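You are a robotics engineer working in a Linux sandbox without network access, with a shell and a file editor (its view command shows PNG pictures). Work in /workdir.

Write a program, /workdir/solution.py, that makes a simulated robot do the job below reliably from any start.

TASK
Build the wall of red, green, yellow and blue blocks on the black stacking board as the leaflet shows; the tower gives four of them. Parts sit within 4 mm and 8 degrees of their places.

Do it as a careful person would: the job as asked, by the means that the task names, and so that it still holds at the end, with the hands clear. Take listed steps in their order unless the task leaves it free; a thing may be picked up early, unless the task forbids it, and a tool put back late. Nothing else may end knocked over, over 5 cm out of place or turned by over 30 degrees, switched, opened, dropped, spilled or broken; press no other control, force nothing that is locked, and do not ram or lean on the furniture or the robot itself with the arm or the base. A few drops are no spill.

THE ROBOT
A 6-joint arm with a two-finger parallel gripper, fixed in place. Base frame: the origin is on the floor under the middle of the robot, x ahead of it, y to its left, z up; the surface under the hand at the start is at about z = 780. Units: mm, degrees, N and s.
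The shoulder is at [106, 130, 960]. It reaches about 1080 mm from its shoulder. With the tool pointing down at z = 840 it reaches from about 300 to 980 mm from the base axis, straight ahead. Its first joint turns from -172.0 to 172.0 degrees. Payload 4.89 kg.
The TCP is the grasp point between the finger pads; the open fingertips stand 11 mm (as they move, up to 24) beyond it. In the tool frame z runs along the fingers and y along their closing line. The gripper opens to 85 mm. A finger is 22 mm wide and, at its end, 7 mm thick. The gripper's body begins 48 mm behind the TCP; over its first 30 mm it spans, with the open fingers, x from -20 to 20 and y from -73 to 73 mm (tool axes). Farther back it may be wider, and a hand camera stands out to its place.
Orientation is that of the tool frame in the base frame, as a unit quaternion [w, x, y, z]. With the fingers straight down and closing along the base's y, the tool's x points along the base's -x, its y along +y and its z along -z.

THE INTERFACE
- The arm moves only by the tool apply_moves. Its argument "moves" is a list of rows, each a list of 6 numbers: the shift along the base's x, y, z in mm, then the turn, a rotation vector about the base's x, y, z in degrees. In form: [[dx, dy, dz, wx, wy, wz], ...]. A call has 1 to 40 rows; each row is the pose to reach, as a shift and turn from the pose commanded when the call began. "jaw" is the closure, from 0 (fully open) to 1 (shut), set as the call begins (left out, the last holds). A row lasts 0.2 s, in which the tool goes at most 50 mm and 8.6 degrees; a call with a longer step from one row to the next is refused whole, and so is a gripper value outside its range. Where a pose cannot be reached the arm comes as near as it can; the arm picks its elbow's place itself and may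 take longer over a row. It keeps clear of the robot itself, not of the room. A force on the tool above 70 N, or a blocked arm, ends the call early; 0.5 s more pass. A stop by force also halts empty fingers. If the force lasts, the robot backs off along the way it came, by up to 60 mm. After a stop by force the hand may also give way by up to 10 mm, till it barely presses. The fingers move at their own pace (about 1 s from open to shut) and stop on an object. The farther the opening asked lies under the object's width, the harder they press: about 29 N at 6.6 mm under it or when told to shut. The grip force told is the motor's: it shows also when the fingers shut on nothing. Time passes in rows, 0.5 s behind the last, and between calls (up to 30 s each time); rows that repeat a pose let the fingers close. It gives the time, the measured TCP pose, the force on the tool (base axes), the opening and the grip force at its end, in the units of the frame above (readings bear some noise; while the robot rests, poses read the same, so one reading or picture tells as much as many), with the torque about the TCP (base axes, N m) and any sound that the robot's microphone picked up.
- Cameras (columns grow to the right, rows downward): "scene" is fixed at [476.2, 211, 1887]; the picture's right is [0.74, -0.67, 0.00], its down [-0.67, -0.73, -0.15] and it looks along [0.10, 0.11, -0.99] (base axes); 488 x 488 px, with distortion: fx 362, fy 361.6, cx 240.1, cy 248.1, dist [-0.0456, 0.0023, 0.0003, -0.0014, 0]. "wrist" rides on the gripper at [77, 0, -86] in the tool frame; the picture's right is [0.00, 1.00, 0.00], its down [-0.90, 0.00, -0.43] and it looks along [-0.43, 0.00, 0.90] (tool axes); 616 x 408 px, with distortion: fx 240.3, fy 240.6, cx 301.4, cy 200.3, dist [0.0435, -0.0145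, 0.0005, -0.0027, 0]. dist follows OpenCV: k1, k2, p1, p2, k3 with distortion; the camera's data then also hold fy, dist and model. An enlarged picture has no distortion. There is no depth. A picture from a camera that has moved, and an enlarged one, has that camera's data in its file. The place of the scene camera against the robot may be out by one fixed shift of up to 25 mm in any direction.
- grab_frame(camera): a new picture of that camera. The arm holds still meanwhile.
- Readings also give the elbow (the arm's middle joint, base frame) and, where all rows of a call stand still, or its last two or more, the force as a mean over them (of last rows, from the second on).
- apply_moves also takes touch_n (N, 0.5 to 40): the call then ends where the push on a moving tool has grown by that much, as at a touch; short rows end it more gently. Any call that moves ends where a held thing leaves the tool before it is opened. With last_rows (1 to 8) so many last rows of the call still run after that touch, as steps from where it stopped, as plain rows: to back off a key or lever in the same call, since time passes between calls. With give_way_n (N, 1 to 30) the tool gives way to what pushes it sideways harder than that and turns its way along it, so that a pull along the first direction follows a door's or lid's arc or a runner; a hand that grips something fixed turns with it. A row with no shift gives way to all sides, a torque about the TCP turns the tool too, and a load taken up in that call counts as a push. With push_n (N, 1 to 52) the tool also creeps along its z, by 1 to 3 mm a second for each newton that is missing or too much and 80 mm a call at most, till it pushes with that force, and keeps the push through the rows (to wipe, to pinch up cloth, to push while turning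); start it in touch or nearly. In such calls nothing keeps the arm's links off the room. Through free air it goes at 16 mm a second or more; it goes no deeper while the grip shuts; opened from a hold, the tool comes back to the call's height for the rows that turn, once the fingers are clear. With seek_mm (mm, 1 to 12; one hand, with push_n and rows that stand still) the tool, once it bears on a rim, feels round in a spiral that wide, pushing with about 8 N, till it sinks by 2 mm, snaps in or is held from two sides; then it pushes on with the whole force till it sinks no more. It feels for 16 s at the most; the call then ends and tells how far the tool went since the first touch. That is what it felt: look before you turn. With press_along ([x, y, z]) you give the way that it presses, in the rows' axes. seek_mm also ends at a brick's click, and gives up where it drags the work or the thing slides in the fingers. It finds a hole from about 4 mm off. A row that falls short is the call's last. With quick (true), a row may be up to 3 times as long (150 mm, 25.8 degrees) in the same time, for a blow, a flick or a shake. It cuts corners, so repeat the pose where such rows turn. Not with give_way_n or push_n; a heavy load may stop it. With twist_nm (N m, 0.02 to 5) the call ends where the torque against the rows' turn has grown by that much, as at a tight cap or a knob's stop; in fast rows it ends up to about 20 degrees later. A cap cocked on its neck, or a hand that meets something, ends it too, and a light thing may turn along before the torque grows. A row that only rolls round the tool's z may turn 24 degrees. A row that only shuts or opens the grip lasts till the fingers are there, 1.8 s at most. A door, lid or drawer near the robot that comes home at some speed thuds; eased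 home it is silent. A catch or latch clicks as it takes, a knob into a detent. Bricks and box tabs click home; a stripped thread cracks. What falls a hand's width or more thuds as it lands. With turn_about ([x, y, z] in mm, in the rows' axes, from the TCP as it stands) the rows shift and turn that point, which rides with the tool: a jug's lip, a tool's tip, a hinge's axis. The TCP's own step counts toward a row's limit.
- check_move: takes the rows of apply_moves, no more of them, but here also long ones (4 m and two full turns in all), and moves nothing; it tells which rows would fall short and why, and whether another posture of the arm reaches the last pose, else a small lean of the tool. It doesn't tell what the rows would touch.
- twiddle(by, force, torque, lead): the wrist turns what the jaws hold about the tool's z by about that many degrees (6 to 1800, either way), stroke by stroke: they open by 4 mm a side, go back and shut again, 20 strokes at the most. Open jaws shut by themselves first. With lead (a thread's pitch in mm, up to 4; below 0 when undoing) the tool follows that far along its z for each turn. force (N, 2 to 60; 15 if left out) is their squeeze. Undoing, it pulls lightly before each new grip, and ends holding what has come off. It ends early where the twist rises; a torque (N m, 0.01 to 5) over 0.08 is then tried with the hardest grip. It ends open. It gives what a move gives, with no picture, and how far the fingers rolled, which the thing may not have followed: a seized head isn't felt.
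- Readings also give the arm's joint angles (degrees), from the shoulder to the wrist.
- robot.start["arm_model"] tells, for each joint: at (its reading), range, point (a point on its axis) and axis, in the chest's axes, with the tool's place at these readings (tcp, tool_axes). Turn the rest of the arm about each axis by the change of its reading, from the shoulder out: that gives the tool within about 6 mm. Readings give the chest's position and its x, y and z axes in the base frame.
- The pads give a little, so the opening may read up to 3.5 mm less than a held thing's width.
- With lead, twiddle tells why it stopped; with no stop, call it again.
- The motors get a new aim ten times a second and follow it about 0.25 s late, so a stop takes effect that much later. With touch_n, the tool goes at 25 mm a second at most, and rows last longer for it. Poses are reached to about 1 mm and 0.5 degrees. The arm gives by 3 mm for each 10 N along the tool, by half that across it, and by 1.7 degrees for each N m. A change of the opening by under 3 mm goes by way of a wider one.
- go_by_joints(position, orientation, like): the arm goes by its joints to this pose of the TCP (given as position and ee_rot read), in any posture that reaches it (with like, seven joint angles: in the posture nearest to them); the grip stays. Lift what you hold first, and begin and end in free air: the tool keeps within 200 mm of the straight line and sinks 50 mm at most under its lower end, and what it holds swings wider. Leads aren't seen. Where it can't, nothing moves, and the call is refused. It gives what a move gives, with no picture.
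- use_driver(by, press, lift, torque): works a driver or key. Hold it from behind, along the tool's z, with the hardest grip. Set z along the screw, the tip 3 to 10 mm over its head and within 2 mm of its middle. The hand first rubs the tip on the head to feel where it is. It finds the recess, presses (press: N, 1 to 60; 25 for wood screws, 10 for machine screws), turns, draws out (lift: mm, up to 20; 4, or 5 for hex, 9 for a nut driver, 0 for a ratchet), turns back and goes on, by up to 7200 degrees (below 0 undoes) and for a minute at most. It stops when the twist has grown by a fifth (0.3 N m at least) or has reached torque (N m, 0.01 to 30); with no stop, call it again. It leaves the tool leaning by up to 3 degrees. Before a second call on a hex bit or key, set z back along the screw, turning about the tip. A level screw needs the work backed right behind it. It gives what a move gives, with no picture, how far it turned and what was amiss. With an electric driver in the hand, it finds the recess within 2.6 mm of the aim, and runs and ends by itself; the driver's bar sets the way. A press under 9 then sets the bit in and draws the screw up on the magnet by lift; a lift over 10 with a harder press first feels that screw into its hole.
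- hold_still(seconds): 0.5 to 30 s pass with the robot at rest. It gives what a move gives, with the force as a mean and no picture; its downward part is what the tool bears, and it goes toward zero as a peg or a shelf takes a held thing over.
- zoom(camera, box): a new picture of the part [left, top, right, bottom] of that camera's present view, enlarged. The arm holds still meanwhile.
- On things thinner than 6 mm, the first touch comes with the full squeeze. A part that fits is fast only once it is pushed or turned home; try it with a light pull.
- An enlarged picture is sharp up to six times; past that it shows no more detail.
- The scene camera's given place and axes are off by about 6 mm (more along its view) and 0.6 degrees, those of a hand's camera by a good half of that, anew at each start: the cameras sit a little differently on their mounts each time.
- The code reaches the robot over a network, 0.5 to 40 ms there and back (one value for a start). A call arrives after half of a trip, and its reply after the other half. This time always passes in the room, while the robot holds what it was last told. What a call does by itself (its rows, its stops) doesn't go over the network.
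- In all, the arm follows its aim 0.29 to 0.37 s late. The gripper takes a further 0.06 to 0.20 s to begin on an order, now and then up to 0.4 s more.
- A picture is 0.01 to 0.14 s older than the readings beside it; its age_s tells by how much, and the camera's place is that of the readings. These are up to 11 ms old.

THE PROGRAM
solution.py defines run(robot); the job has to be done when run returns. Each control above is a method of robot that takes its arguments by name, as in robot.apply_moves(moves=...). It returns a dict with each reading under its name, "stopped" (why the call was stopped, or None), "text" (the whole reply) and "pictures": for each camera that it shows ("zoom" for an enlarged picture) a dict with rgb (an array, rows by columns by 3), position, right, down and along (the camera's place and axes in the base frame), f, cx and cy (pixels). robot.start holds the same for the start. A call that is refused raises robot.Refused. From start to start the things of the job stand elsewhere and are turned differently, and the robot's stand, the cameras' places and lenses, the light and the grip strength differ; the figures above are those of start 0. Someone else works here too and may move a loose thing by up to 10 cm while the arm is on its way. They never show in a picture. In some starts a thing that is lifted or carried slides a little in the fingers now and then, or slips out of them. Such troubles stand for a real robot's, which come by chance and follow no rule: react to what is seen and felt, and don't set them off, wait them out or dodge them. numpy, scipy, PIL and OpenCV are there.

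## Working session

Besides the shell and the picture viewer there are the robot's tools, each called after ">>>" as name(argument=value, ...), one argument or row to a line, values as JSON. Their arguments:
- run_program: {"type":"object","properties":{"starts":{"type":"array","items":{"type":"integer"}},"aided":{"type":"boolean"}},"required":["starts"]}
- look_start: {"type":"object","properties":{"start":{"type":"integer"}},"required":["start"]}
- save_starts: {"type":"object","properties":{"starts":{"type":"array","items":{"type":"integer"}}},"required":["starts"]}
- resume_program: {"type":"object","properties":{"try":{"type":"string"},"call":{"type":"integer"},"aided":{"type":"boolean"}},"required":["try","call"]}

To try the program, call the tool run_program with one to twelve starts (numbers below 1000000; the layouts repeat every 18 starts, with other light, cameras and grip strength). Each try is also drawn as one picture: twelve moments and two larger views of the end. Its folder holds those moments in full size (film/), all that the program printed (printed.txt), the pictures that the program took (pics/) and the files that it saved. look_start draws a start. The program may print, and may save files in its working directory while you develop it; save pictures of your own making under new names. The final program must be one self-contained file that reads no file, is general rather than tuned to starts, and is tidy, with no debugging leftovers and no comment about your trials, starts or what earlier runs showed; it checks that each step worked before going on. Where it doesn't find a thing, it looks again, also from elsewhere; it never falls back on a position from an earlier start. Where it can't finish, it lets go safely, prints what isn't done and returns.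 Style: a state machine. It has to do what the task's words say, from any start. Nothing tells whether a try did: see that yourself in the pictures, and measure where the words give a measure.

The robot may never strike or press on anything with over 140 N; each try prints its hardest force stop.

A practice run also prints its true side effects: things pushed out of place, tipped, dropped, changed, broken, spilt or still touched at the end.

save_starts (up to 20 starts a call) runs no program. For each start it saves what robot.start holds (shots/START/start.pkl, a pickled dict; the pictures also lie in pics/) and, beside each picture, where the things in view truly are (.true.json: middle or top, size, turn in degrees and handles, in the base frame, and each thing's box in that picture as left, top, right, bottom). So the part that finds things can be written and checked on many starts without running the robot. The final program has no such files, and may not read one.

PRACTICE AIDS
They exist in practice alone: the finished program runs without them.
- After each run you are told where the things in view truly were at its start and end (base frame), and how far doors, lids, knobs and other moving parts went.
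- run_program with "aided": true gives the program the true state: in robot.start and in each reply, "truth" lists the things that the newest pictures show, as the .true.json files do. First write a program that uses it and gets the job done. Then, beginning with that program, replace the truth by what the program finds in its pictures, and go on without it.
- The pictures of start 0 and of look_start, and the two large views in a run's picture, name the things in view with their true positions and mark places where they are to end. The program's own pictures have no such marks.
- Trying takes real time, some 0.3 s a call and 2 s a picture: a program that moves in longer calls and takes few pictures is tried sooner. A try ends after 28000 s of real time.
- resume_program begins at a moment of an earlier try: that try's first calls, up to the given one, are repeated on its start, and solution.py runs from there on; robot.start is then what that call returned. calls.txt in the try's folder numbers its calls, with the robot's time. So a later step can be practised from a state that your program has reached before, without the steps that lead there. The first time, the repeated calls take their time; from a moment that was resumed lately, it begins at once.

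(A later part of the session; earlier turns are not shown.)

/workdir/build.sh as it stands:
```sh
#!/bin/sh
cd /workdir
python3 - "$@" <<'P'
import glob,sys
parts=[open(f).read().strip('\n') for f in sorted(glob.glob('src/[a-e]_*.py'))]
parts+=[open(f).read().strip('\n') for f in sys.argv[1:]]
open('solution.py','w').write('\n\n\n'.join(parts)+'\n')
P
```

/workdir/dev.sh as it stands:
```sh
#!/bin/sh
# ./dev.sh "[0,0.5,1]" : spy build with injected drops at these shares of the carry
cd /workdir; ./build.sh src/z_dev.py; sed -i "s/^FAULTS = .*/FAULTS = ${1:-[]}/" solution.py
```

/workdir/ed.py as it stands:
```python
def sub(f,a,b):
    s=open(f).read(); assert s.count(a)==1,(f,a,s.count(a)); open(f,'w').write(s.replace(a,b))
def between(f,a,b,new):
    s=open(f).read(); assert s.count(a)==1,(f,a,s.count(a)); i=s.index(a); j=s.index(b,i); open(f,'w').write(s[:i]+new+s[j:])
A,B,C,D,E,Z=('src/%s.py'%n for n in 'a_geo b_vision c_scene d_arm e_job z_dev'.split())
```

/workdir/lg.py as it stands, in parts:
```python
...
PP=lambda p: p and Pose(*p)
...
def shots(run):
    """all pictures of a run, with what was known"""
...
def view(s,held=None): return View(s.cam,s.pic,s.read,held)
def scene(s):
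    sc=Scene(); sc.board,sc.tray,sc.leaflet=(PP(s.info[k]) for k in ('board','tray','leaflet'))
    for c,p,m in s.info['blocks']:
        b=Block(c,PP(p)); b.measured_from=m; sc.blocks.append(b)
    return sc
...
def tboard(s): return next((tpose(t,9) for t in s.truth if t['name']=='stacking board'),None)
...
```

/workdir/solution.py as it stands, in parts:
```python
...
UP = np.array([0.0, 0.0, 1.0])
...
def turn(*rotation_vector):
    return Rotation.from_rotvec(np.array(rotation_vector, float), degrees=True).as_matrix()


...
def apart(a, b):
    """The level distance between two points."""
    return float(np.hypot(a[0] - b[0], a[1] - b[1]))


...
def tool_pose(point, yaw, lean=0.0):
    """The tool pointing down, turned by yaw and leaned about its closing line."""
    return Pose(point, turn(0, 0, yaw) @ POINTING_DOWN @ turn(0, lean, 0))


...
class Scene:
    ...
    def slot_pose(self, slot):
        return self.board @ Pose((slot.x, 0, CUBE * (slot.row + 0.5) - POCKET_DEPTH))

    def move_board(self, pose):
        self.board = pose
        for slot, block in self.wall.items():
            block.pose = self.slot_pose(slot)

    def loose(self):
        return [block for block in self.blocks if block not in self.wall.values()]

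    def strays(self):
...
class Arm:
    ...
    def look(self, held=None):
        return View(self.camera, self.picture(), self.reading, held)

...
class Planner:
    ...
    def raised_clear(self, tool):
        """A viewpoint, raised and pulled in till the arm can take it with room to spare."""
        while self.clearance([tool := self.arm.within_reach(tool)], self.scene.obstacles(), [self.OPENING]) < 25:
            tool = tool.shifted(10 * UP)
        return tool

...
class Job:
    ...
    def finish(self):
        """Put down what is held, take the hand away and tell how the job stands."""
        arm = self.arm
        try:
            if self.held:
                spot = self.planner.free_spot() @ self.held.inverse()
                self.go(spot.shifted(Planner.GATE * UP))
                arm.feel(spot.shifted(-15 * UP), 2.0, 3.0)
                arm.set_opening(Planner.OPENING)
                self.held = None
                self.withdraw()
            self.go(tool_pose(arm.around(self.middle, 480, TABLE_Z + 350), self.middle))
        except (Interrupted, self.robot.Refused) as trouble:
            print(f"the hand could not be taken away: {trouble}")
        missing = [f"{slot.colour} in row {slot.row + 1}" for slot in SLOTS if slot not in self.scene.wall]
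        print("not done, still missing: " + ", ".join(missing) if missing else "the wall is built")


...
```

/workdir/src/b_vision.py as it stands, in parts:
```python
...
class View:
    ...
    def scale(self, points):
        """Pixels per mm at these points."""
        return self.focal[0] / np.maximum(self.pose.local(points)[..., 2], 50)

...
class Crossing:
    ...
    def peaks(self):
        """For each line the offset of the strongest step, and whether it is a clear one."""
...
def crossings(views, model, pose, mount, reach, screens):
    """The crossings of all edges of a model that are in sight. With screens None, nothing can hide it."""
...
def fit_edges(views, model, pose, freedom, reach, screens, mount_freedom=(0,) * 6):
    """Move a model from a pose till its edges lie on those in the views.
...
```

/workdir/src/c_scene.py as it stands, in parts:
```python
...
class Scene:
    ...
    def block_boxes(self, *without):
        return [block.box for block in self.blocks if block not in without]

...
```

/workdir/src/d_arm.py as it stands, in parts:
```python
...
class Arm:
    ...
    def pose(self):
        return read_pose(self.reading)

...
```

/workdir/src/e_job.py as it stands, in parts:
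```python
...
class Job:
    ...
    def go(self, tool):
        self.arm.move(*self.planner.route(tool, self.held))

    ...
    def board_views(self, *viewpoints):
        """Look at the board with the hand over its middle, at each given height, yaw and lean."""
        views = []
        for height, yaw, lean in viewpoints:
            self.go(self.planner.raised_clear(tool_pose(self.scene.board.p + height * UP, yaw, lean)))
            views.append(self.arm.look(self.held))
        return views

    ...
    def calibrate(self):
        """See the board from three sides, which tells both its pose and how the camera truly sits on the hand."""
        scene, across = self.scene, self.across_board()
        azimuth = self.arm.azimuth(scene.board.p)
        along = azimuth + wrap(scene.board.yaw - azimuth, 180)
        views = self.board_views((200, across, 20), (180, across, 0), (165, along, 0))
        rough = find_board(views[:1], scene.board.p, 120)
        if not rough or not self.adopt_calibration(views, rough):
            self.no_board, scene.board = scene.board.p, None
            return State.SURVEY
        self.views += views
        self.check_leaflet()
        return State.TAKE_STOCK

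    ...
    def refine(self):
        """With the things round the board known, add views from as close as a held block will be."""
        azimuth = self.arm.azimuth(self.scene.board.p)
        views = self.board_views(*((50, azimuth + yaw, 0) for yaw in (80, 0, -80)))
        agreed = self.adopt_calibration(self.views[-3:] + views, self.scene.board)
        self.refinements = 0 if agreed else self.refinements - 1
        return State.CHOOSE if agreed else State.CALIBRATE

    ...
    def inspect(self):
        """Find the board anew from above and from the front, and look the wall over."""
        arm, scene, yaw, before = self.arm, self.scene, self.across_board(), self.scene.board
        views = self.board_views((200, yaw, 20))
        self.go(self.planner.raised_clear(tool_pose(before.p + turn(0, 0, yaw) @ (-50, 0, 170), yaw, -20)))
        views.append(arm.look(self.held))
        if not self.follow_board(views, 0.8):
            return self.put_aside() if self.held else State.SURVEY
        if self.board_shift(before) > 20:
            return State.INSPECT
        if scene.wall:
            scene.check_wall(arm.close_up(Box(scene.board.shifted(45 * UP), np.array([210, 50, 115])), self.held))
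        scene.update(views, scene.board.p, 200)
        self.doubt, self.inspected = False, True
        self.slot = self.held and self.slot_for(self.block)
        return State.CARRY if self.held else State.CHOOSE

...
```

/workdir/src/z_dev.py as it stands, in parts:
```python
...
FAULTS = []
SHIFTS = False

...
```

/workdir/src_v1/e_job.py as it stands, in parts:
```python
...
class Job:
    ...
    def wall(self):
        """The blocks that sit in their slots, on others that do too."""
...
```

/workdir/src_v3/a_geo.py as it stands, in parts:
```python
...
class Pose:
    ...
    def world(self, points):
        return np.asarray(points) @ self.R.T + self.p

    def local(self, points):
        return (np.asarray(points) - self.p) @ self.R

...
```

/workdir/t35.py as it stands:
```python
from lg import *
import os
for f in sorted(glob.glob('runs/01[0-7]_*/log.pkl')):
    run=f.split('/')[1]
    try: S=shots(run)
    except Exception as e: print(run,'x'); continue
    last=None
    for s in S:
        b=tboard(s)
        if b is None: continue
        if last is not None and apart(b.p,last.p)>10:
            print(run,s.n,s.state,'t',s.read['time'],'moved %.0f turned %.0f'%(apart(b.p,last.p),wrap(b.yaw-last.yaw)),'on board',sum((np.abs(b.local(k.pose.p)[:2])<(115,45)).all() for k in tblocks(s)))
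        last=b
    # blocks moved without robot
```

View /workdir/tmp/a.png

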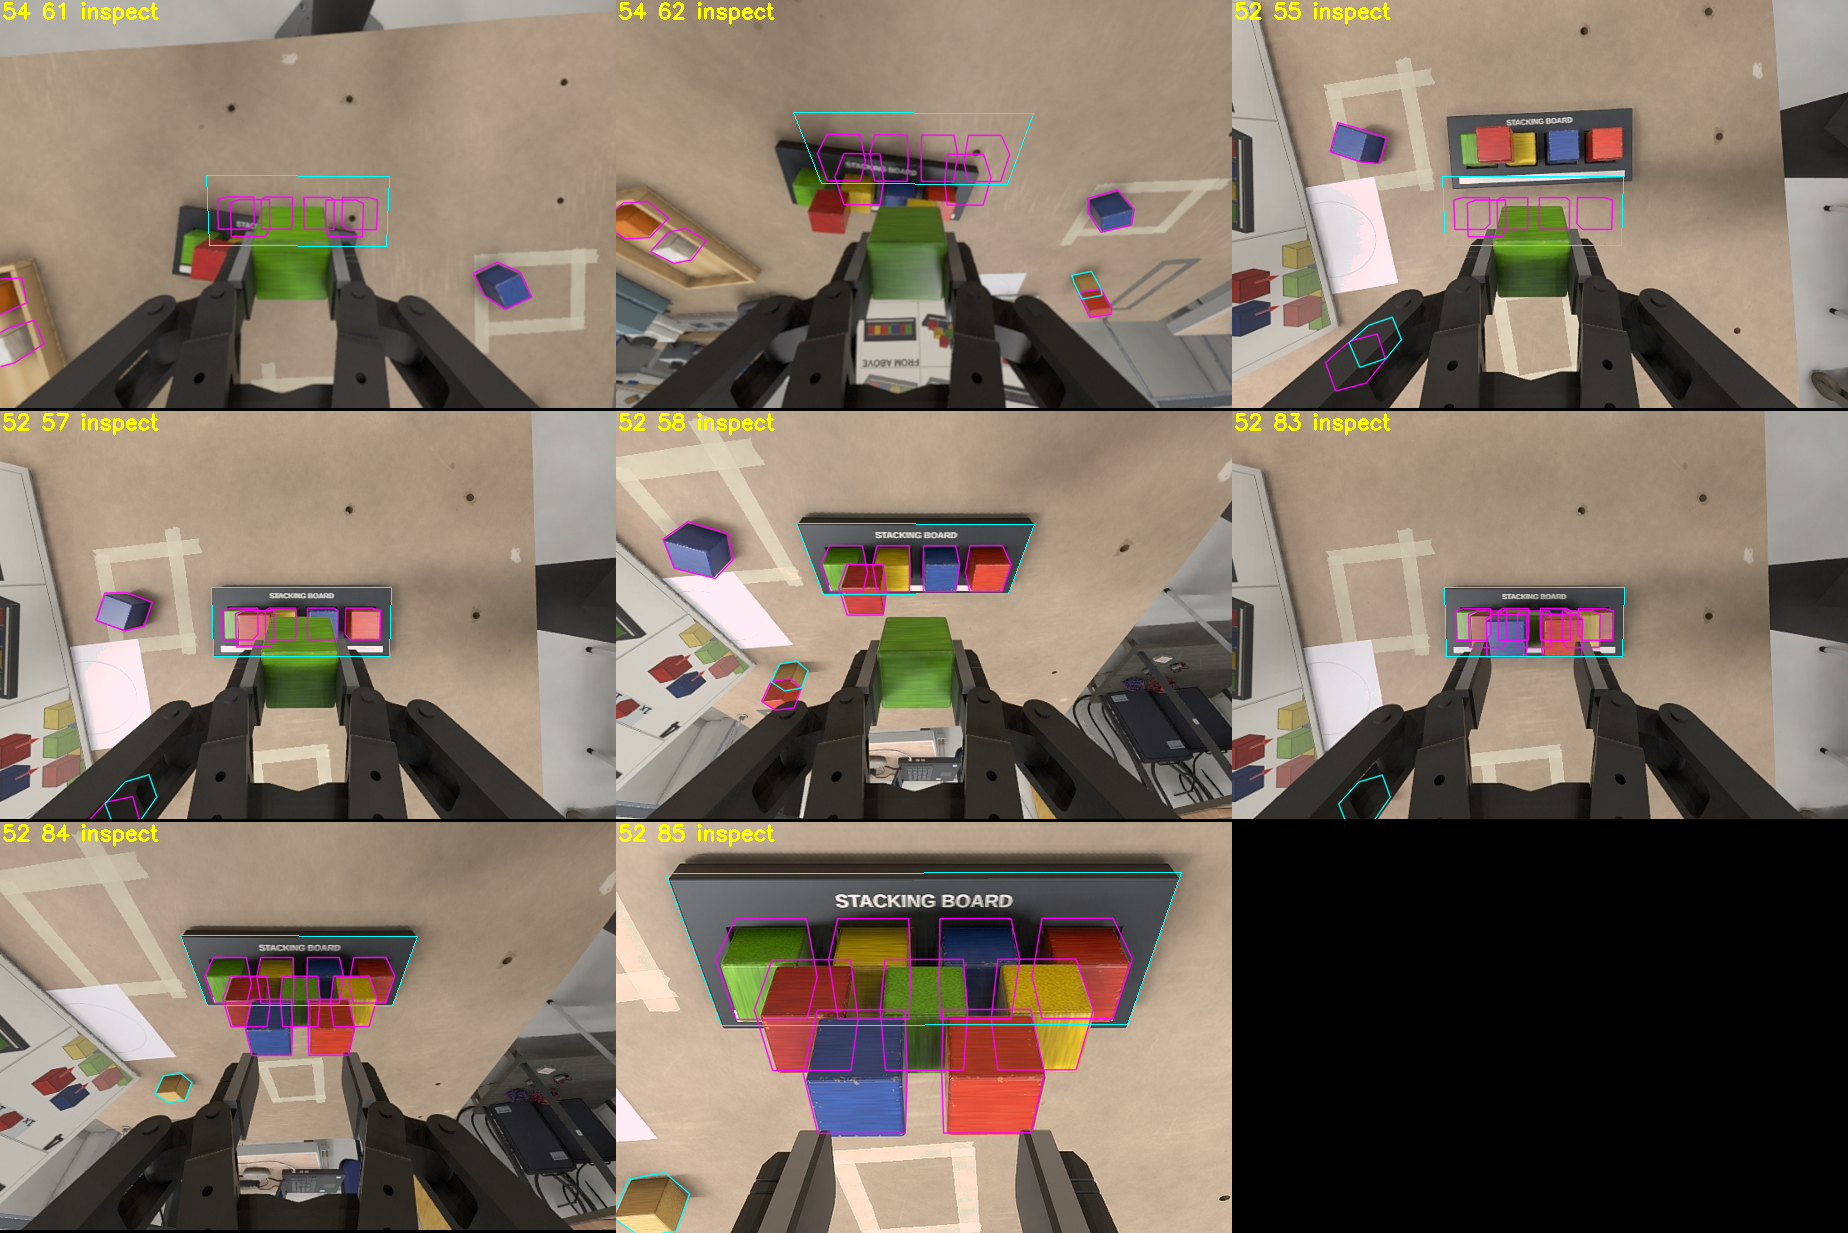

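```bash
cd /workdir && cat > t38.py <<'P'
from lg import *
run=sys.argv[1]; S=shots(run)
for n in map(int,sys.argv[2:]):
    ss=S[n-1:n+1]; V=[view(s,PP(s.info['held'])) for s in ss]; sc=scene(ss[0]); T=tboard(ss[0])
    f=fit_edges(V,board_edges,sc.board,(5,5,0,0,0,2),4,sc.block_boxes()); print(n,'q %.2f'%f.quality,f.samples,T.local(f.pose.p))
    for l in crossings(V,board_edges,sc.board,V[0].camera.mount,4,sc.block_boxes()):
        t,u=l.peaks(); sc_=l.view.scale(sc.board.world(l.points)).mean()
        print('  v',V.index(l.view),l.points.mean(0),len(t),'usable',u.sum(),'off mm',np.percentile(t*l.step/sc_,[10,50,90]),'str %.2f'%np.median(l.strength.max(1)))
P
python3 t38.py 021_start52 83 69
```

```text
83 q 0.85 111 [0.6 2.4 0. ]
  v 0 [-105.2  -33.8    0.8] 2 usable 2 off mm [0.2 0.2 0.2] str 0.75
  v 0 [-115.    0.    0.] 16 usable 16 off mm [-0.   0.2  0.4] str 0.42
  v 0 [105.2 -35.    0.8] 5 usable 5 off mm [0.1 0.2 0.2] str 1.04
  v 0 [115.   0.   0.] 16 usable 16 off mm [0.2 0.3 0.5] str 0.44
  v 0 [ 34.2 -39.1   0.8] 3 usable 3 off mm [0.9 0.9 1.1] str 0.94
  v 0 [ 36.7 -45.    0. ] 3 usable 3 off mm [0.8 0.9 0.9] str 0.58
  v 0 [ 17.7 -30.9   0.8] 5 usable 5 off mm [-1.1 -1.  -1. ] str 1.05
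  v 0 [-0. 45.  0.] 24 usable 24 off mm [1.3 2.1 2.4] str 0.59
  v 1 [-115.    0.    0.] 16 usable 16 off mm [0.1 0.1 0.3] str 0.60
  v 1 [115.   0.   0.] 16 usable 16 off mm [-0.4 -0.3 -0.1] str 0.69
  v 1 [  0. -45.   0.] 4 usable 4 off mm [0.3 0.4 0.5] str 0.86
69 q 0.84 137 [ 0.6 -0.   0. ]
  v 0 [-105.2  -33.4    0.8] 1 usable 1 off mm [-0. -0. -0.] str 0.89
  v 0 [-115.    0.    0.] 16 usable 16 off mm [-0.1  0.2  0.3] str 0.42
  v 0 [105.2 -35.    0.8] 5 usable 5 off mm [0.1 0.3 0.3] str 1.17
  v 0 [115.   0.   0.] 16 usable 16 off mm [0.2 0.3 0.5] str 0.44
  v 0 [  3.1 -39.1   0.8] 16 usable 16 off mm [0.9 0.9 1. ] str 0.90
  v 0 [  4.8 -45.    0. ] 12 usable 12 off mm [1.  1.1 1.2] str 0.52
  v 0 [  9.8 -30.9   0.8] 9 usable 9 off mm [-0.7 -0.7 -0.4] str 1.09
  v 0 [-0. 45.  0.] 24 usable 24 off mm [1.3 2.3 2.6] str 0.61
  v 1 [-115.    0.    0.] 16 usable 16 off mm [0.1 0.2 0.3] str 0.57
  v 1 [115.   0.   0.] 16 usable 16 off mm [-0.5 -0.4 -0.3] str 0.67
  v 1 [  0. -45.   0.] 6 usable 6 off mm [0.1 0.1 0.2] str 0.83
```

```bash
cd /workdir && cat > e1.py <<'P'
from ed import *
sub(E,'''        """Look at the board with the hand over its middle, at each given height, yaw and lean."""
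        views = []
        for height, yaw, lean in viewpoints:
            self.go(self.planner.raised_clear(tool_pose(self.scene.board.p + height * UP, yaw, lean)))
''','''        """Look at the board from viewpoints: how far the hand is beyond and above its middle, the yaw and the lean."""
        views = []
        for beyond, height, yaw, lean in viewpoints:
            point = self.scene.board.p + turn(0, 0, yaw) @ (beyond, 0, height)
            self.go(self.planner.raised_clear(tool_pose(point, yaw, lean)))
''')
sub(E,'self.board_views((200, across, 20), (180, across, 0), (165, along, 0))','self.board_views((0, 200, across, 20), (0, 180, across, 0), (0, 165, along, 0))')
sub(E,'((50, azimuth + yaw, 0) for','((0, 50, azimuth + yaw, 0) for')
sub(E,'''        views = self.board_views((200, yaw, 20))
        self.go(self.planner.raised_clear(tool_pose(before.p + turn(0, 0, yaw) @ (-50, 0, 170), yaw, -20)))
        views.append(arm.look(self.held))
''','''        views = self.board_views((50, 200, yaw, 20), (-50, 170, yaw, -20))
        self.doubt = True
''')
sub(C,'''            block.pose = self.slot_pose(slot)

''','''            block.pose = self.slot_pose(slot)
        doubles = [block for block in self.loose() if any(map(block.overlaps, self.wall.values()))]
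        self.blocks = [block for block in self.blocks if block not in doubles]

''')
P
python3 e1.py; ./dev.sh; sed -i 's/^SHIFTS = False/SHIFTS = True/' solution.py; sed -n '/def inspect/,/def recover/p' src/e_job.py
cat > t39.py <<'P'
# error of the board's edge fit in inspect views, started from the believed pose
from lg import *
from multiprocessing import Pool
def work(run):
    S=[s for s in shots(run) if s.state=='inspect' and not s.zoom]; o=[]
    for k in range(0,len(S)-1,2):
        ss=S[k:k+2]; sc=scene(ss[0]); T=tboard(ss[0])
        if not T or apart(T.p,sc.board.p)>5: continue
        V=[view(s,PP(s.info['held'])) for s in ss]
        f=fit_edges(V,board_edges,sc.board,(5,5,0,0,0,2),4,sc.block_boxes()); e=T.local(f.pose.p)
        o.append('%.1f,%.1f q%.2f n%d'%(e[0],e[1],f.quality,f.samples))
    return run+' '+' | '.join(o[:6])
for o in Pool(2).map(work,sys.argv[1:]): print(o)
P
python3 t39.py $(ls runs | grep -E '^0(19|21)' | grep -v 54)
```

```text
    def inspect(self):
        """Find the board anew from above and from the front, and look the wall over."""
        arm, scene, yaw, before = self.arm, self.scene, self.across_board(), self.scene.board
        views = self.board_views((50, 200, yaw, 20), (-50, 170, yaw, -20))
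        self.doubt = True
        if not self.follow_board(views, 0.8):
            return self.put_aside() if self.held else State.SURVEY
        if self.board_shift(before) > 20:
            return State.INSPECT
        if scene.wall:
            scene.check_wall(arm.close_up(Box(scene.board.shifted(45 * UP), np.array([210, 50, 115])), self.held))
        scene.update(views, scene.board.p, 200)
        self.doubt, self.inspected = False, True
        self.slot = self.held and self.slot_for(self.block)
        return State.CARRY if self.held else State.CHOOSE

    def recover(self):
019_start40 0.6,0.5 q0.90 n170 | 0.5,0.3 q0.95 n128 | 0.5,0.4 q0.95 n103
019_start41 -0.1,-0.4 q1.00 n264 | -0.2,-0.4 q1.00 n245 | -0.2,-0.4 q1.00 n236
019_start42 0.4,-0.4 q0.97 n256 | 0.4,-0.0 q1.00 n264 | 0.5,-0.1 q0.99 n246 | 0.4,-0.2 q1.00 n235
019_start43 -0.0,0.0 q1.00 n173 | -0.2,-0.2 q1.00 n136 | -0.2,0.1 q1.00 n106
019_start44 0.2,-0.2 q0.99 n240 | 0.2,-0.0 q1.00 n222 | 0.2,-0.1 q1.00 n212
019_start45 0.1,0.6 q1.00 n174 | 0.1,0.5 q0.98 n131 | 0.1,0.7 q1.00 n104
019_start46 0.1,-0.1 q0.92 n178 | -0.0,-0.6 q0.98 n135 | -0.1,-0.5 q0.99 n109
019_start47 -0.2,0.6 q0.99 n218 | -0.1,0.4 q0.99 n172 | -0.2,0.4 q0.95 n131 | -0.1,0.8 q0.97 n105
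019_start48 0.3,-0.3 q0.98 n263 | 0.3,-0.2 q1.00 n245 | 0.4,-0.3 q1.00 n235
019_start49 0.3,0.4 q0.98 n240 | 0.3,0.4 q0.95 n247 | 0.4,0.5 q1.00 n211
019_start50 0.3,0.1 q0.99 n180 | 0.2,0.1 q0.99 n140 | 0.3,0.2 q1.00 n108
019_start51 0.2,-0.9 q0.92 n263 | 0.3,-0.6 q0.96 n246 | 0.2,-0.8 q0.97 n235
021_start52 0.8,0.0 q0.93 n196 | 0.7,0.1 q0.95 n171 | 0.7,0.6 q0.85 n139 | 0.6,-0.0 q0.84 n137 | 0.6,2.4 q0.85 n111 | 0.5,-0.0 q1.00 n103
021_start53 0.5,0.5 q1.00 n256 | 0.4,0.3 q1.00 n263 | 0.5,0.3 q1.00 n246 | 0.5,0.3 q1.00 n238 | 0.4,0.4 q1.00 n234
021_start55 -0.1,0.2 q0.97 n257 | -0.1,0.1 q0.98 n264 | 0.0,0.3 q0.95 n257 | -0.2,0.3 q0.99 n246 | -0.0,0.3 q0.98 n235
021_start56 0.2,0.3 q1.00 n256 | 0.0,0.2 q1.00 n264 | 0.1,0.3 q1.00 n246 | 0.1,0.4 q1.00 n238 | -0.0,0.3 q1.00 n235
021_start57 0.3,0.3 q1.00 n233 | 0.1,0.4 q1.00 n264 | 0.2,0.5 q1.00 n257 | 0.2,0.6 q1.00 n223 | 0.3,0.4 q1.00 n235
```

>>> run_program(
  starts=[52,54,58,59,60,61],
  aided=true,
)

```text
start 52: the program ran to its end; ended at 420 s after 210 calls; force stops 0; side effects: none; picture: runs/022_start52/film.png
truly, at the start (base frame, mm): stacking board middle [484.0, 469.0, 789.0], turned -132.0 degrees; green wooden block middle [419.0, 646.0, 797.0], turned 102.0 degrees; yellow wooden block middle [886.0, 33.0, 802.0], turned -133.0 degrees; blue wooden block middle [511.0, 734.0, 937.0], turned 53.0 degrees; red wooden block middle [512.0, 734.0, 902.0], turned 48.0 degrees; red wooden block middle [511.0, 734.0, 867.0], turned 46.0 degrees; green wooden block middle [627.0, 218.0, 797.0], turned 130.0 degrees; yellow wooden block middle [792.0, 253.0, 797.0], turned -22.0 degrees; blue wooden block middle [667.0, 529.0, 797.0], turned -163.0 degrees; red wooden block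 middle [512.0, 735.0, 832.0], turned 49.0 degrees
truly, at the end (base frame, mm): stacking board middle [484.0, 469.0, 789.0], turned -132.0 degrees; green wooden block middle [483.0, 469.0, 842.0], turned 138.0 degrees; yellow wooden block middle [450.0, 431.0, 842.0], turned -42.0 degrees; blue wooden block middle [467.0, 450.0, 807.0], turned 48.0 degrees; red wooden block middle [433.0, 413.0, 807.0], turned 48.0 degrees; red wooden block middle [517.0, 506.0, 842.0], turned 48.0 degrees; green wooden block middle [535.0, 524.0, 807.0], turned 138.0 degrees; yellow wooden block middle [500.0, 487.0, 807.0], turned 48.0 degrees; blue wooden block middle [500.0, 488.0, 877.0], turned -132.0 degrees; red wooden block middle [466.0, 449.0, 877.0], turned 48.0 degrees
truly, parts that move: pendant enabling bar slides from 0 (shut) to 2 (open) mm: -0 at the start, -0 to -0 on the way, -0 at the end; pendant speed key slides from 0 (shut) to 2 (open) mm: -0 at the start, -0 to -0 on the way, -0 at the end; green test key slides from 0 (shut) to 2 (open) mm: -0 at the start, -0 to -0 on the way, -0 at the end; tester power switch turns from -18 (shut) to 18 (open) degrees: -18 at the start, -18 to -18 on the way, -18 at the end; pendant store key slides from 0 (shut) to 2 (open) mm: -0 at the start, -0 to -0 on the way, -0 at the end
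blue block set in the wall; 1 in place
SHIFTED board [ 26.7 -23.3   0. ]
red block set in the wall; 2 in place
green block set in the wall; 3 in place
yellow block set in the wall; 4 in place
red block set in the wall; 5 in place
SHIFTED board [-38.7  70.2   0. ]
green block set in the wall; 6 in place
SHIFTED block [-25.9 -33.3   0. ]
yellow block set in the wall; 7 in place
red block set in the wall; 8 in place
SHIFTED block [ 11.2 -82.3   0. ]
blue block set in the wall; 9 in place
the wall is built

start 54: the program ran to its end; ended at 424 s after 220 calls; force stops 0; side effects: none; picture: runs/022_start54/film.png
truly, at the start (base frame, mm): stacking board middle [521.0, 329.0, 789.0], turned 122.0 degrees; green wooden block middle [546.0, 582.0, 797.0], turned 66.0 degrees; yellow wooden block middle [876.0, -3.0, 802.0], turned 56.0 degrees; blue wooden block middle [507.0, 726.0, 937.0], turned 70.0 degrees; red wooden block middle [507.0, 726.0, 902.0], turned 65.0 degrees; red wooden block middle [507.0, 726.0, 867.0], turned 63.0 degrees; green wooden block middle [827.0, 447.0, 797.0], turned -36.0 degrees; yellow wooden block middle [741.0, 381.0, 797.0], turned -39.0 degrees; blue wooden block middle [390.0, 524.0, 797.0], turned -111.0 degrees; red wooden block middle [507.0, 727.0, 832.0], turned 66.0 degrees; orange wooden block middle [822.0, 42.0, 802.0], turned 45.0 degrees
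truly, at the end (base frame, mm): stacking board middle [521.0, 329.0, 789.0], turned 122.0 degrees; green wooden block middle [561.0, 264.0, 807.0], turned 121.0 degrees; yellow wooden block middle [494.0, 372.0, 842.0], turned 32.0 degrees; blue wooden block middle [508.0, 349.0, 807.0], turned 122.0 degrees; red wooden block middle [483.0, 392.0, 807.0], turned 122.0 degrees; red wooden block middle [547.0, 286.0, 842.0], turned -58.0 degrees; green wooden block middle [521.0, 328.0, 842.0], turned 32.0 degrees; yellow wooden block middle [534.0, 307.0, 807.0], turned 31.0 degrees; blue wooden block middle [535.0, 307.0, 877.0], turned -58.0 degrees; red wooden block middle [508.0, 350.0, 877.0], turned 122.0 degrees
truly, parts that move: pendant enabling bar slides from 0 (shut) to 2 (open) mm: -0 at the start, -0 to -0 on the way, -0 at the end; green test key slides from 0 (shut) to 2 (open) mm: -0 at the start, -0 to -0 on the way, -0 at the end; pendant speed key slides from 0 (shut) to 2 (open) mm: -0 at the start, -0 to -0 on the way, -0 at the end; pendant store key slides from 0 (shut) to 2 (open) mm: -0 at the start, -0 to -0 on the way, -0 at the end; pendant home key slides from 0 (shut) to 2 (open) mm: -0 at the start, -0 to -0 on the way, -0 at the end
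SHIFTED board [ 20.8 -56.5   0. ]
blue block set in the wall; 1 in place
red block set in the wall; 2 in place
SHIFTED block [40.3  2.8  0. ]
green block set in the wall; 3 in place
yellow block set in the wall; 4 in place
red block set in the wall; 5 in place
yellow block set in the wall; 6 in place
SHIFTED block [-14.8 -61.8   0. ]
SHIFTED board [-70.1  -3.    0. ]
green block set in the wall; 7 in place
red block set in the wall; 8 in place
blue block set in the wall; 9 in place
the wall is built

start 58: the program ran to its end; ended at 450 s after 227 calls; force stops 0; side effects: none; picture: runs/022_start58/film.png
truly, at the start (base frame, mm): stacking board middle [582.0, 272.0, 789.0], turned 136.0 degrees; green wooden block middle [413.0, 612.0, 797.0], turned 59.0 degrees; yellow wooden block middle [800.0, -7.0, 802.0], turned 89.0 degrees; blue wooden block middle [486.0, 767.0, 937.0], turned 35.0 degrees; red wooden block middle [486.0, 767.0, 902.0], turned 30.0 degrees; red wooden block middle [486.0, 767.0, 867.0], turned 28.0 degrees; green wooden block middle [592.0, 430.0, 797.0], turned -3.0 degrees; yellow wooden block middle [687.0, 139.0, 797.0], turned 170.0 degrees; blue wooden block middle [416.0, 332.0, 797.0], turned -77.0 degrees; red wooden block middle [487.0, 768.0, 832.0], turned 31.0 degrees
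truly, at the end (base frame, mm): stacking board middle [582.0, 272.0, 789.0], turned 136.0 degrees; green wooden block middle [635.0, 220.0, 807.0], turned -44.0 degrees; yellow wooden block middle [545.0, 307.0, 842.0], turned 46.0 degrees; blue wooden block middle [563.0, 289.0, 807.0], turned 136.0 degrees; red wooden block middle [527.0, 325.0, 807.0], turned -44.0 degrees; red wooden block middle [618.0, 236.0, 842.0], turned 46.0 degrees; green wooden block middle [581.0, 272.0, 842.0], turned -44.0 degrees; yellow wooden block middle [600.0, 254.0, 807.0], turned 136.0 degrees; blue wooden block middle [599.0, 255.0, 877.0], turned -134.0 degrees; red wooden block middle [563.0, 290.0, 877.0], turned -134.0 degrees
truly, parts that move: pendant enabling bar slides from 0 (shut) to 2 (open) mm: -0 at the start, -0 to -0 on the way, -0 at the end; pendant speed key slides from 0 (shut) to 2 (open) mm: -0 at the start, -0 to -0 on the way, -0 at the end; pendant store key slides from 0 (shut) to 2 (open) mm: -0 at the start, -0 to -0 on the way, -0 at the end; green test key slides from 0 (shut) to 2 (open) mm: -0 at the start, -0 to -0 on the way, -0 at the end; tester power switch turns from -18 (shut) to 18 (open) degrees: -18 at the start, -18 to -18 on the way, -18 at the end; pendant home key slides from 0 (shut) to 2 (open) mm: -0 at the start, -0 to -0 on the way, -0 at the end
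SHIFTED board [-20.1 -15.1   0. ]
blue block set in the wall; 1 in place
red block set in the wall; 2 in place
yellow block set in the wall; 3 in place
SHIFTED block [-71.   56.7   0. ]
green block set in the wall; 4 in place
red block set in the wall; 5 in place
green block set in the wall; 6 in place
yellow block set in the wall; 7 in place
SHIFTED board [69.  55.3  0. ]
red block set in the wall; 8 in place
SHIFTED block [-76.2  52.4   0. ]
blue block set in the wall; 9 in place
the wall is built

start 59: the program ran to its end; ended at 438 s after 209 calls; force stops 0; side effects: none; picture: runs/022_start59/film.png
truly, at the start (base frame, mm): stacking board middle [474.0, 454.0, 789.0], turned -39.0 degrees; green wooden block middle [280.0, 608.0, 797.0], turned -86.0 degrees; yellow wooden block middle [714.0, 52.0, 802.0], turned -128.0 degrees; blue wooden block middle [361.0, 778.0, 937.0], turned 66.0 degrees; red wooden block middle [361.0, 778.0, 902.0], turned 61.0 degrees; red wooden block middle [360.0, 778.0, 867.0], turned 59.0 degrees; green wooden block middle [385.0, 708.0, 797.0], turned 123.0 degrees; yellow wooden block middle [465.0, 121.0, 797.0], turned 51.0 degrees; blue wooden block middle [224.0, 735.0, 797.0], turned -53.0 degrees; red wooden block middle [361.0, 779.0, 832.0], turned 62.0 degrees
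truly, at the end (base frame, mm): stacking board middle [474.0, 454.0, 789.0], turned -39.0 degrees; green wooden block middle [415.0, 501.0, 807.0], turned -38.0 degrees; yellow wooden block middle [513.0, 423.0, 842.0], turned -129.0 degrees; blue wooden block middle [493.0, 438.0, 807.0], turned -39.0 degrees; red wooden block middle [533.0, 407.0, 807.0], turned -39.0 degrees; red wooden block middle [435.0, 485.0, 842.0], turned 141.0 degrees; green wooden block middle [475.0, 454.0, 842.0], turned 142.0 degrees; yellow wooden block middle [454.0, 469.0, 807.0], turned 51.0 degrees; blue wooden block middle [454.0, 469.0, 877.0], turned -129.0 degrees; red wooden block middle [493.0, 439.0, 877.0], turned -39.0 degrees
truly, parts that move: pendant enabling bar slides from 0 (shut) to 2 (open) mm: -0 at the start, -0 to -0 on the way, -0 at the end; pendant speed key slides from 0 (shut) to 2 (open) mm: -0 at the start, -0 to -0 on the way, -0 at the end; pendant store key slides from 0 (shut) to 2 (open) mm: -0 at the start, -0 to -0 on the way, -0 at the end
blue block set in the wall; 1 in place
SHIFTED board [24.  19.3  0. ]
red block set in the wall; 2 in place
yellow block set in the wall; 3 in place
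SHIFTED block [ 11.1 -23.1   0. ]
green block set in the wall; 4 in place
SHIFTED board [-52.7  43.6   0. ]
red block set in the wall; 5 in place
yellow block set in the wall; 6 in place
green block set in the wall; 7 in place
red block set in the wall; 8 in place
blue block set in the wall; 9 in place
the wall is built

start 60: the program ran to its end; ended at 434 s after 211 calls; force stops 0; side effects: none; picture: runs/022_start60/film.png
truly, at the start (base frame, mm): stacking board middle [551.0, 252.0, 789.0], turned -132.0 degrees; green wooden block middle [414.0, 606.0, 797.0], turned -112.0 degrees; yellow wooden block middle [729.0, 49.0, 802.0], turned -87.0 degrees; blue wooden block middle [424.0, 817.0, 937.0], turned 36.0 degrees; red wooden block middle [425.0, 817.0, 902.0], turned 31.0 degrees; red wooden block middle [424.0, 817.0, 867.0], turned 29.0 degrees; green wooden block middle [341.0, 454.0, 797.0], turned 84.0 degrees; yellow wooden block middle [531.0, 462.0, 797.0], turned 75.0 degrees; blue wooden block middle [214.0, 536.0, 797.0], turned -131.0 degrees; red wooden block middle [425.0, 818.0, 832.0], turned 32.0 degrees; target sheet middle [501.0, 664.0, 780.0]
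truly, at the end (base frame, mm): stacking board middle [551.0, 252.0, 789.0], turned -132.0 degrees; green wooden block middle [551.0, 252.0, 842.0], turned -131.0 degrees; yellow wooden block middle [517.0, 215.0, 842.0], turned -42.0 degrees; blue wooden block middle [533.0, 233.0, 807.0], turned 48.0 degrees; red wooden block middle [501.0, 196.0, 807.0], turned -132.0 degrees; red wooden block middle [585.0, 290.0, 842.0], turned -132.0 degrees; green wooden block middle [601.0, 308.0, 807.0], turned 48.0 degrees; yellow wooden block middle [567.0, 271.0, 807.0], turned 48.0 degrees; blue wooden block middle [567.0, 270.0, 877.0], turned -132.0 degrees; red wooden block middle [533.0, 233.0, 877.0], turned 48.0 degrees; white wooden block middle [668.0, 97.0, 802.0], turned 71.0 degrees
truly, parts that move: pendant enabling bar slides from 0 (shut) to 2 (open) mm: -0 at the start, -0 to -0 on the way, -0 at the end; pendant speed key slides from 0 (shut) to 2 (open) mm: -0 at the start, -0 to -0 on the way, -0 at the end; pendant store key slides from 0 (shut) to 2 (open) mm: -0 at the start, -0 to -0 on the way, -0 at the end; green test key slides from 0 (shut) to 2 (open) mm: -0 at the start, -0 to -0 on the way, -0 at the end; tester power switch turns from -18 (shut) to 18 (open) degrees: -18 at the start, -18 to -18 on the way, -18 at the end
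blue block set in the wall; 1 in place
SHIFTED board [-79.5 -38.3   0. ]
red block set in the wall; 2 in place
SHIFTED block [48.7 39.8  0. ]
green block set in the wall; 3 in place
yellow block set in the wall; 4 in place
SHIFTED board [ 5.4 21.6  0. ]
red block set in the wall; 5 in place
yellow block set in the wall; 6 in place
green block set in the wall; 7 in place
red block set in the wall; 8 in place
blue block set in the wall; 9 in place
the wall is built

start 61: the program ran to its end; ended at 420 s after 210 calls; force stops 0; side effects: none; picture: runs/022_start61/film.png
truly, at the start (base frame, mm): stacking board middle [483.0, 277.0, 789.0], turned 50.0 degrees; green wooden block middle [513.0, 480.0, 797.0], turned -122.0 degrees; yellow wooden block middle [828.0, 60.0, 802.0], turned -113.0 degrees; blue wooden block middle [426.0, 785.0, 937.0], turned 14.0 degrees; red wooden block middle [426.0, 785.0, 902.0], turned 9.0 degrees; red wooden block middle [425.0, 785.0, 867.0], turned 7.0 degrees; green wooden block middle [380.0, 728.0, 797.0], turned 165.0 degrees; yellow wooden block middle [740.0, 213.0, 797.0], turned -134.0 degrees; blue wooden block middle [471.0, 541.0, 797.0], turned 69.0 degrees; red wooden block middle [427.0, 785.0, 832.0], turned 10.0 degrees
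truly, at the end (base frame, mm): stacking board middle [483.0, 277.0, 789.0], turned 50.0 degrees; green wooden block middle [434.0, 220.0, 807.0], turned 50.0 degrees; yellow wooden block middle [516.0, 316.0, 842.0], turned 140.0 degrees; blue wooden block middle [499.0, 297.0, 807.0], turned 50.0 degrees; red wooden block middle [531.0, 334.0, 807.0], turned 50.0 degrees; red wooden block middle [451.0, 238.0, 842.0], turned 50.0 degrees; green wooden block middle [483.0, 276.0, 842.0], turned 140.0 degrees; yellow wooden block middle [466.0, 257.0, 807.0], turned -130.0 degrees; blue wooden block middle [467.0, 258.0, 877.0], turned 50.0 degrees; red wooden block middle [499.0, 295.0, 877.0], turned 50.0 degrees
truly, parts that move: pendant enabling bar slides from 0 (shut) to 2 (open) mm: -0 at the start, -0 to -0 on the way, -0 at the end; pendant store key slides from 0 (shut) to 2 (open) mm: -0 at the start, -0 to -0 on the way, -0 at the end; pendant speed key slides from 0 (shut) to 2 (open) mm: -0 at the start, -0 to -0 on the way, -0 at the end; pendant home key slides from 0 (shut) to 2 (open) mm: -0 at the start, -0 to -0 on the way, -0 at the end; green test key slides from 0 (shut) to 2 (open) mm: -0 at the start, -0 to -0 on the way, -0 at the end; tester power switch turns from -18 (shut) to 18 (open) degrees: -18 at the start, -18 to -18 on the way, -18 at the end
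blue block set in the wall; 1 in place
red block set in the wall; 2 in place
SHIFTED board [  6.2 -40.8   0. ]
green block set in the wall; 3 in place
yellow block set in the wall; 4 in place
red block set in the wall; 5 in place
SHIFTED block [-32.5  29.9   0. ]
green block set in the wall; 6 in place
SHIFTED board [ 27.1 -46.8   0. ]
yellow block set in the wall; 7 in place
red block set in the wall; 8 in place
SHIFTED block [25.7 72.8  0. ]
blue block set in the wall; 9 in place
the wall is built
```

```bash
cd /workdir; sed -i "s#runs/01\[0-7\]_\*#runs/02[12]_*#" t35.py && python3 t35.py; python3 t39.py $(ls runs | grep -E '^022'); python3 score.py $(ls runs | grep ^022) 2>&1 | cut -c1-170
```

```text
021_start52 9 refine t 52.5 moved 66 turned -10 on board 0
021_start54 9 refine t 41.0 moved 57 turned 0 on board 0
021_start54 10 refine t 46.4 moved 18 turned 0 on board 0
022_start52 0.3,-0.4 q0.99 n225 | 0.4,-0.6 q0.99 n218 | 0.2,-0.5 q0.98 n168 | 0.3,-0.5 q0.99 n188 | 0.1,-0.6 q0.98 n186
022_start54 -0.1,0.5 q0.95 n242 | -0.1,0.3 q0.97 n217 | -0.2,0.2 q0.97 n160 | -0.1,0.2 q0.99 n188 | -0.0,0.3 q0.99 n162 | 0.1,0.2 q0.99 n186
022_start58 0.4,0.2 q1.00 n233 | 0.6,0.2 q0.98 n218 | 0.6,-0.1 q1.00 n188 | 0.6,0.1 q1.00 n146 | 0.4,0.1 q0.99 n186
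022_start59 0.2,-0.6 q1.00 n264 | -0.1,-0.4 q1.00 n276 | -0.0,-0.4 q1.00 n264 | -0.1,-0.4 q1.00 n258 | -0.1,-0.5 q1.00 n240
022_start60 0.1,-0.1 q1.00 n264 | 0.2,-0.3 q1.00 n276 | 0.2,-0.4 q1.00 n255 | 0.2,-0.1 q1.00 n258 | 0.2,-0.2 q1.00 n256
022_start61 0.2,-0.0 q1.00 n207 | 0.1,0.1 q1.00 n217 | 0.2,-0.2 q1.00 n158 | 0.2,-0.1 q1.00 n188 | 0.1,-0.2 q1.00 n186
022_start52 true off 1.3 1.1 0.3 0.5 0.9 1.0 0.6 0.9 1.7 | rel err 0.6/1.0 off<1.0 ang<0.5 q>0.97 n>66; ins err 1.2/2.9 off<2.4 ang<5.0 q>0.85 n>18;
022_start54 true off 0.9 0.7 1.4 2.3 0.8 1.0 0.4 0.9 0.5 | rel err 0.8/1.0 off<1.1 ang<0.3 q>0.90 n>66; ins err 0.6/1.2 off<1.6 ang<2.5 q>0.56 n>20;
022_start58 true off 1.5 0.5 1.0 0.8 1.0 1.0 0.7 1.2 1.0 | rel err 0.7/0.9 off<1.2 ang<0.5 q>0.97 n>66; ins err 1.0/2.5 off<2.9 ang<10.6 q>0.82 n>20;
022_start59 true off 0.6 1.0 0.6 0.6 0.7 1.0 0.7 1.0 1.0 | rel err 0.7/1.0 off<0.6 ang<0.2 q>0.98 n>66; ins err 0.6/2.1 off<2.2 ang<3.8 q>0.73 n>19;
022_start60 true off 0.6 0.9 1.2 0.6 0.6 0.0 0.5 1.1 1.2 | rel err 0.6/0.9 off<0.8 ang<1.1 q>0.95 n>66; ins err 1.1/2.3 off<2.6 ang<4.5 q>0.68 n>21;
022_start61 true off 1.0 1.1 0.7 1.1 0.6 1.0 0.7 0.4 1.3 | rel err 0.8/1.2 off<0.8 ang<0.7 q>0.99 n>66; ins err 1.0/1.5 off<1.5 ang<5.1 q>0.81 n>19;
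6 bad
```

```bash
cd /workdir && cat > e1.py <<'P'
from ed import *
sub(E,'''        print("not done, still missing: " + ", ".join(missing) if missing else "the wall is built")
''','''        if missing:
            print("not done, still missing: " + ", ".join(missing))
        else:
            print("the wall is built, but could not be looked over" if self.doubt else "the wall is built")
''')
P
python3 e1.py; ./build.sh; python3 -c "import solution"; awk 'length>120' solution.py; grep -nE "truth|pickle|Spy|FAULT|SHIFTS|open\(" solution.py; rm -rf src_v4; cp -r src src_v4; cp solution.py final_v4.py; md5sum solution.py
cat > chk.py <<'P'
# usage: chk.py < text with 'truly, at the end' lines ; prints worst offset/angle against the leaflet's wall
import re,sys,numpy as np
W=(("green","yellow","blue","red"),("red","green","yellow"),("blue","red"))
for line in sys.stdin:
    T=[(n.strip(),np.array(eval(p)),float(a)) for n,p,a in re.findall(r'([a-z ]+) middle (\[[^]]*\]), turned (-?[\d.]+)',line)]
    if not T: continue
    _,c,y=next(t for t in T if 'board' in t[0]); d=np.array([np.cos(np.radians(y)),np.sin(np.radians(y)),0]); o=[]
    for r,row in enumerate(W):
        for i,col in enumerate(row):
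            p=c+d*(i-(len(row)-1)/2)*50.4+[0,0,18+35*r]; t=min((t for t in T if t[0].startswith(col)),key=lambda t:np.linalg.norm(t[1]-p))
            o.append((np.linalg.norm(t[1]-p),abs((t[2]-y+45)%90-45)))
    print(line[:10].strip(),'worst %.1f mm %.0f deg'%tuple(np.max(o,0)))
P
ls runs/022_start52
```

```text
ba8871e181c140f2a8cd069024ddbfda  solution.py
calls.txt
film
film.png
log.pkl
pics
printed.txt
solution.py
trace.txt
```

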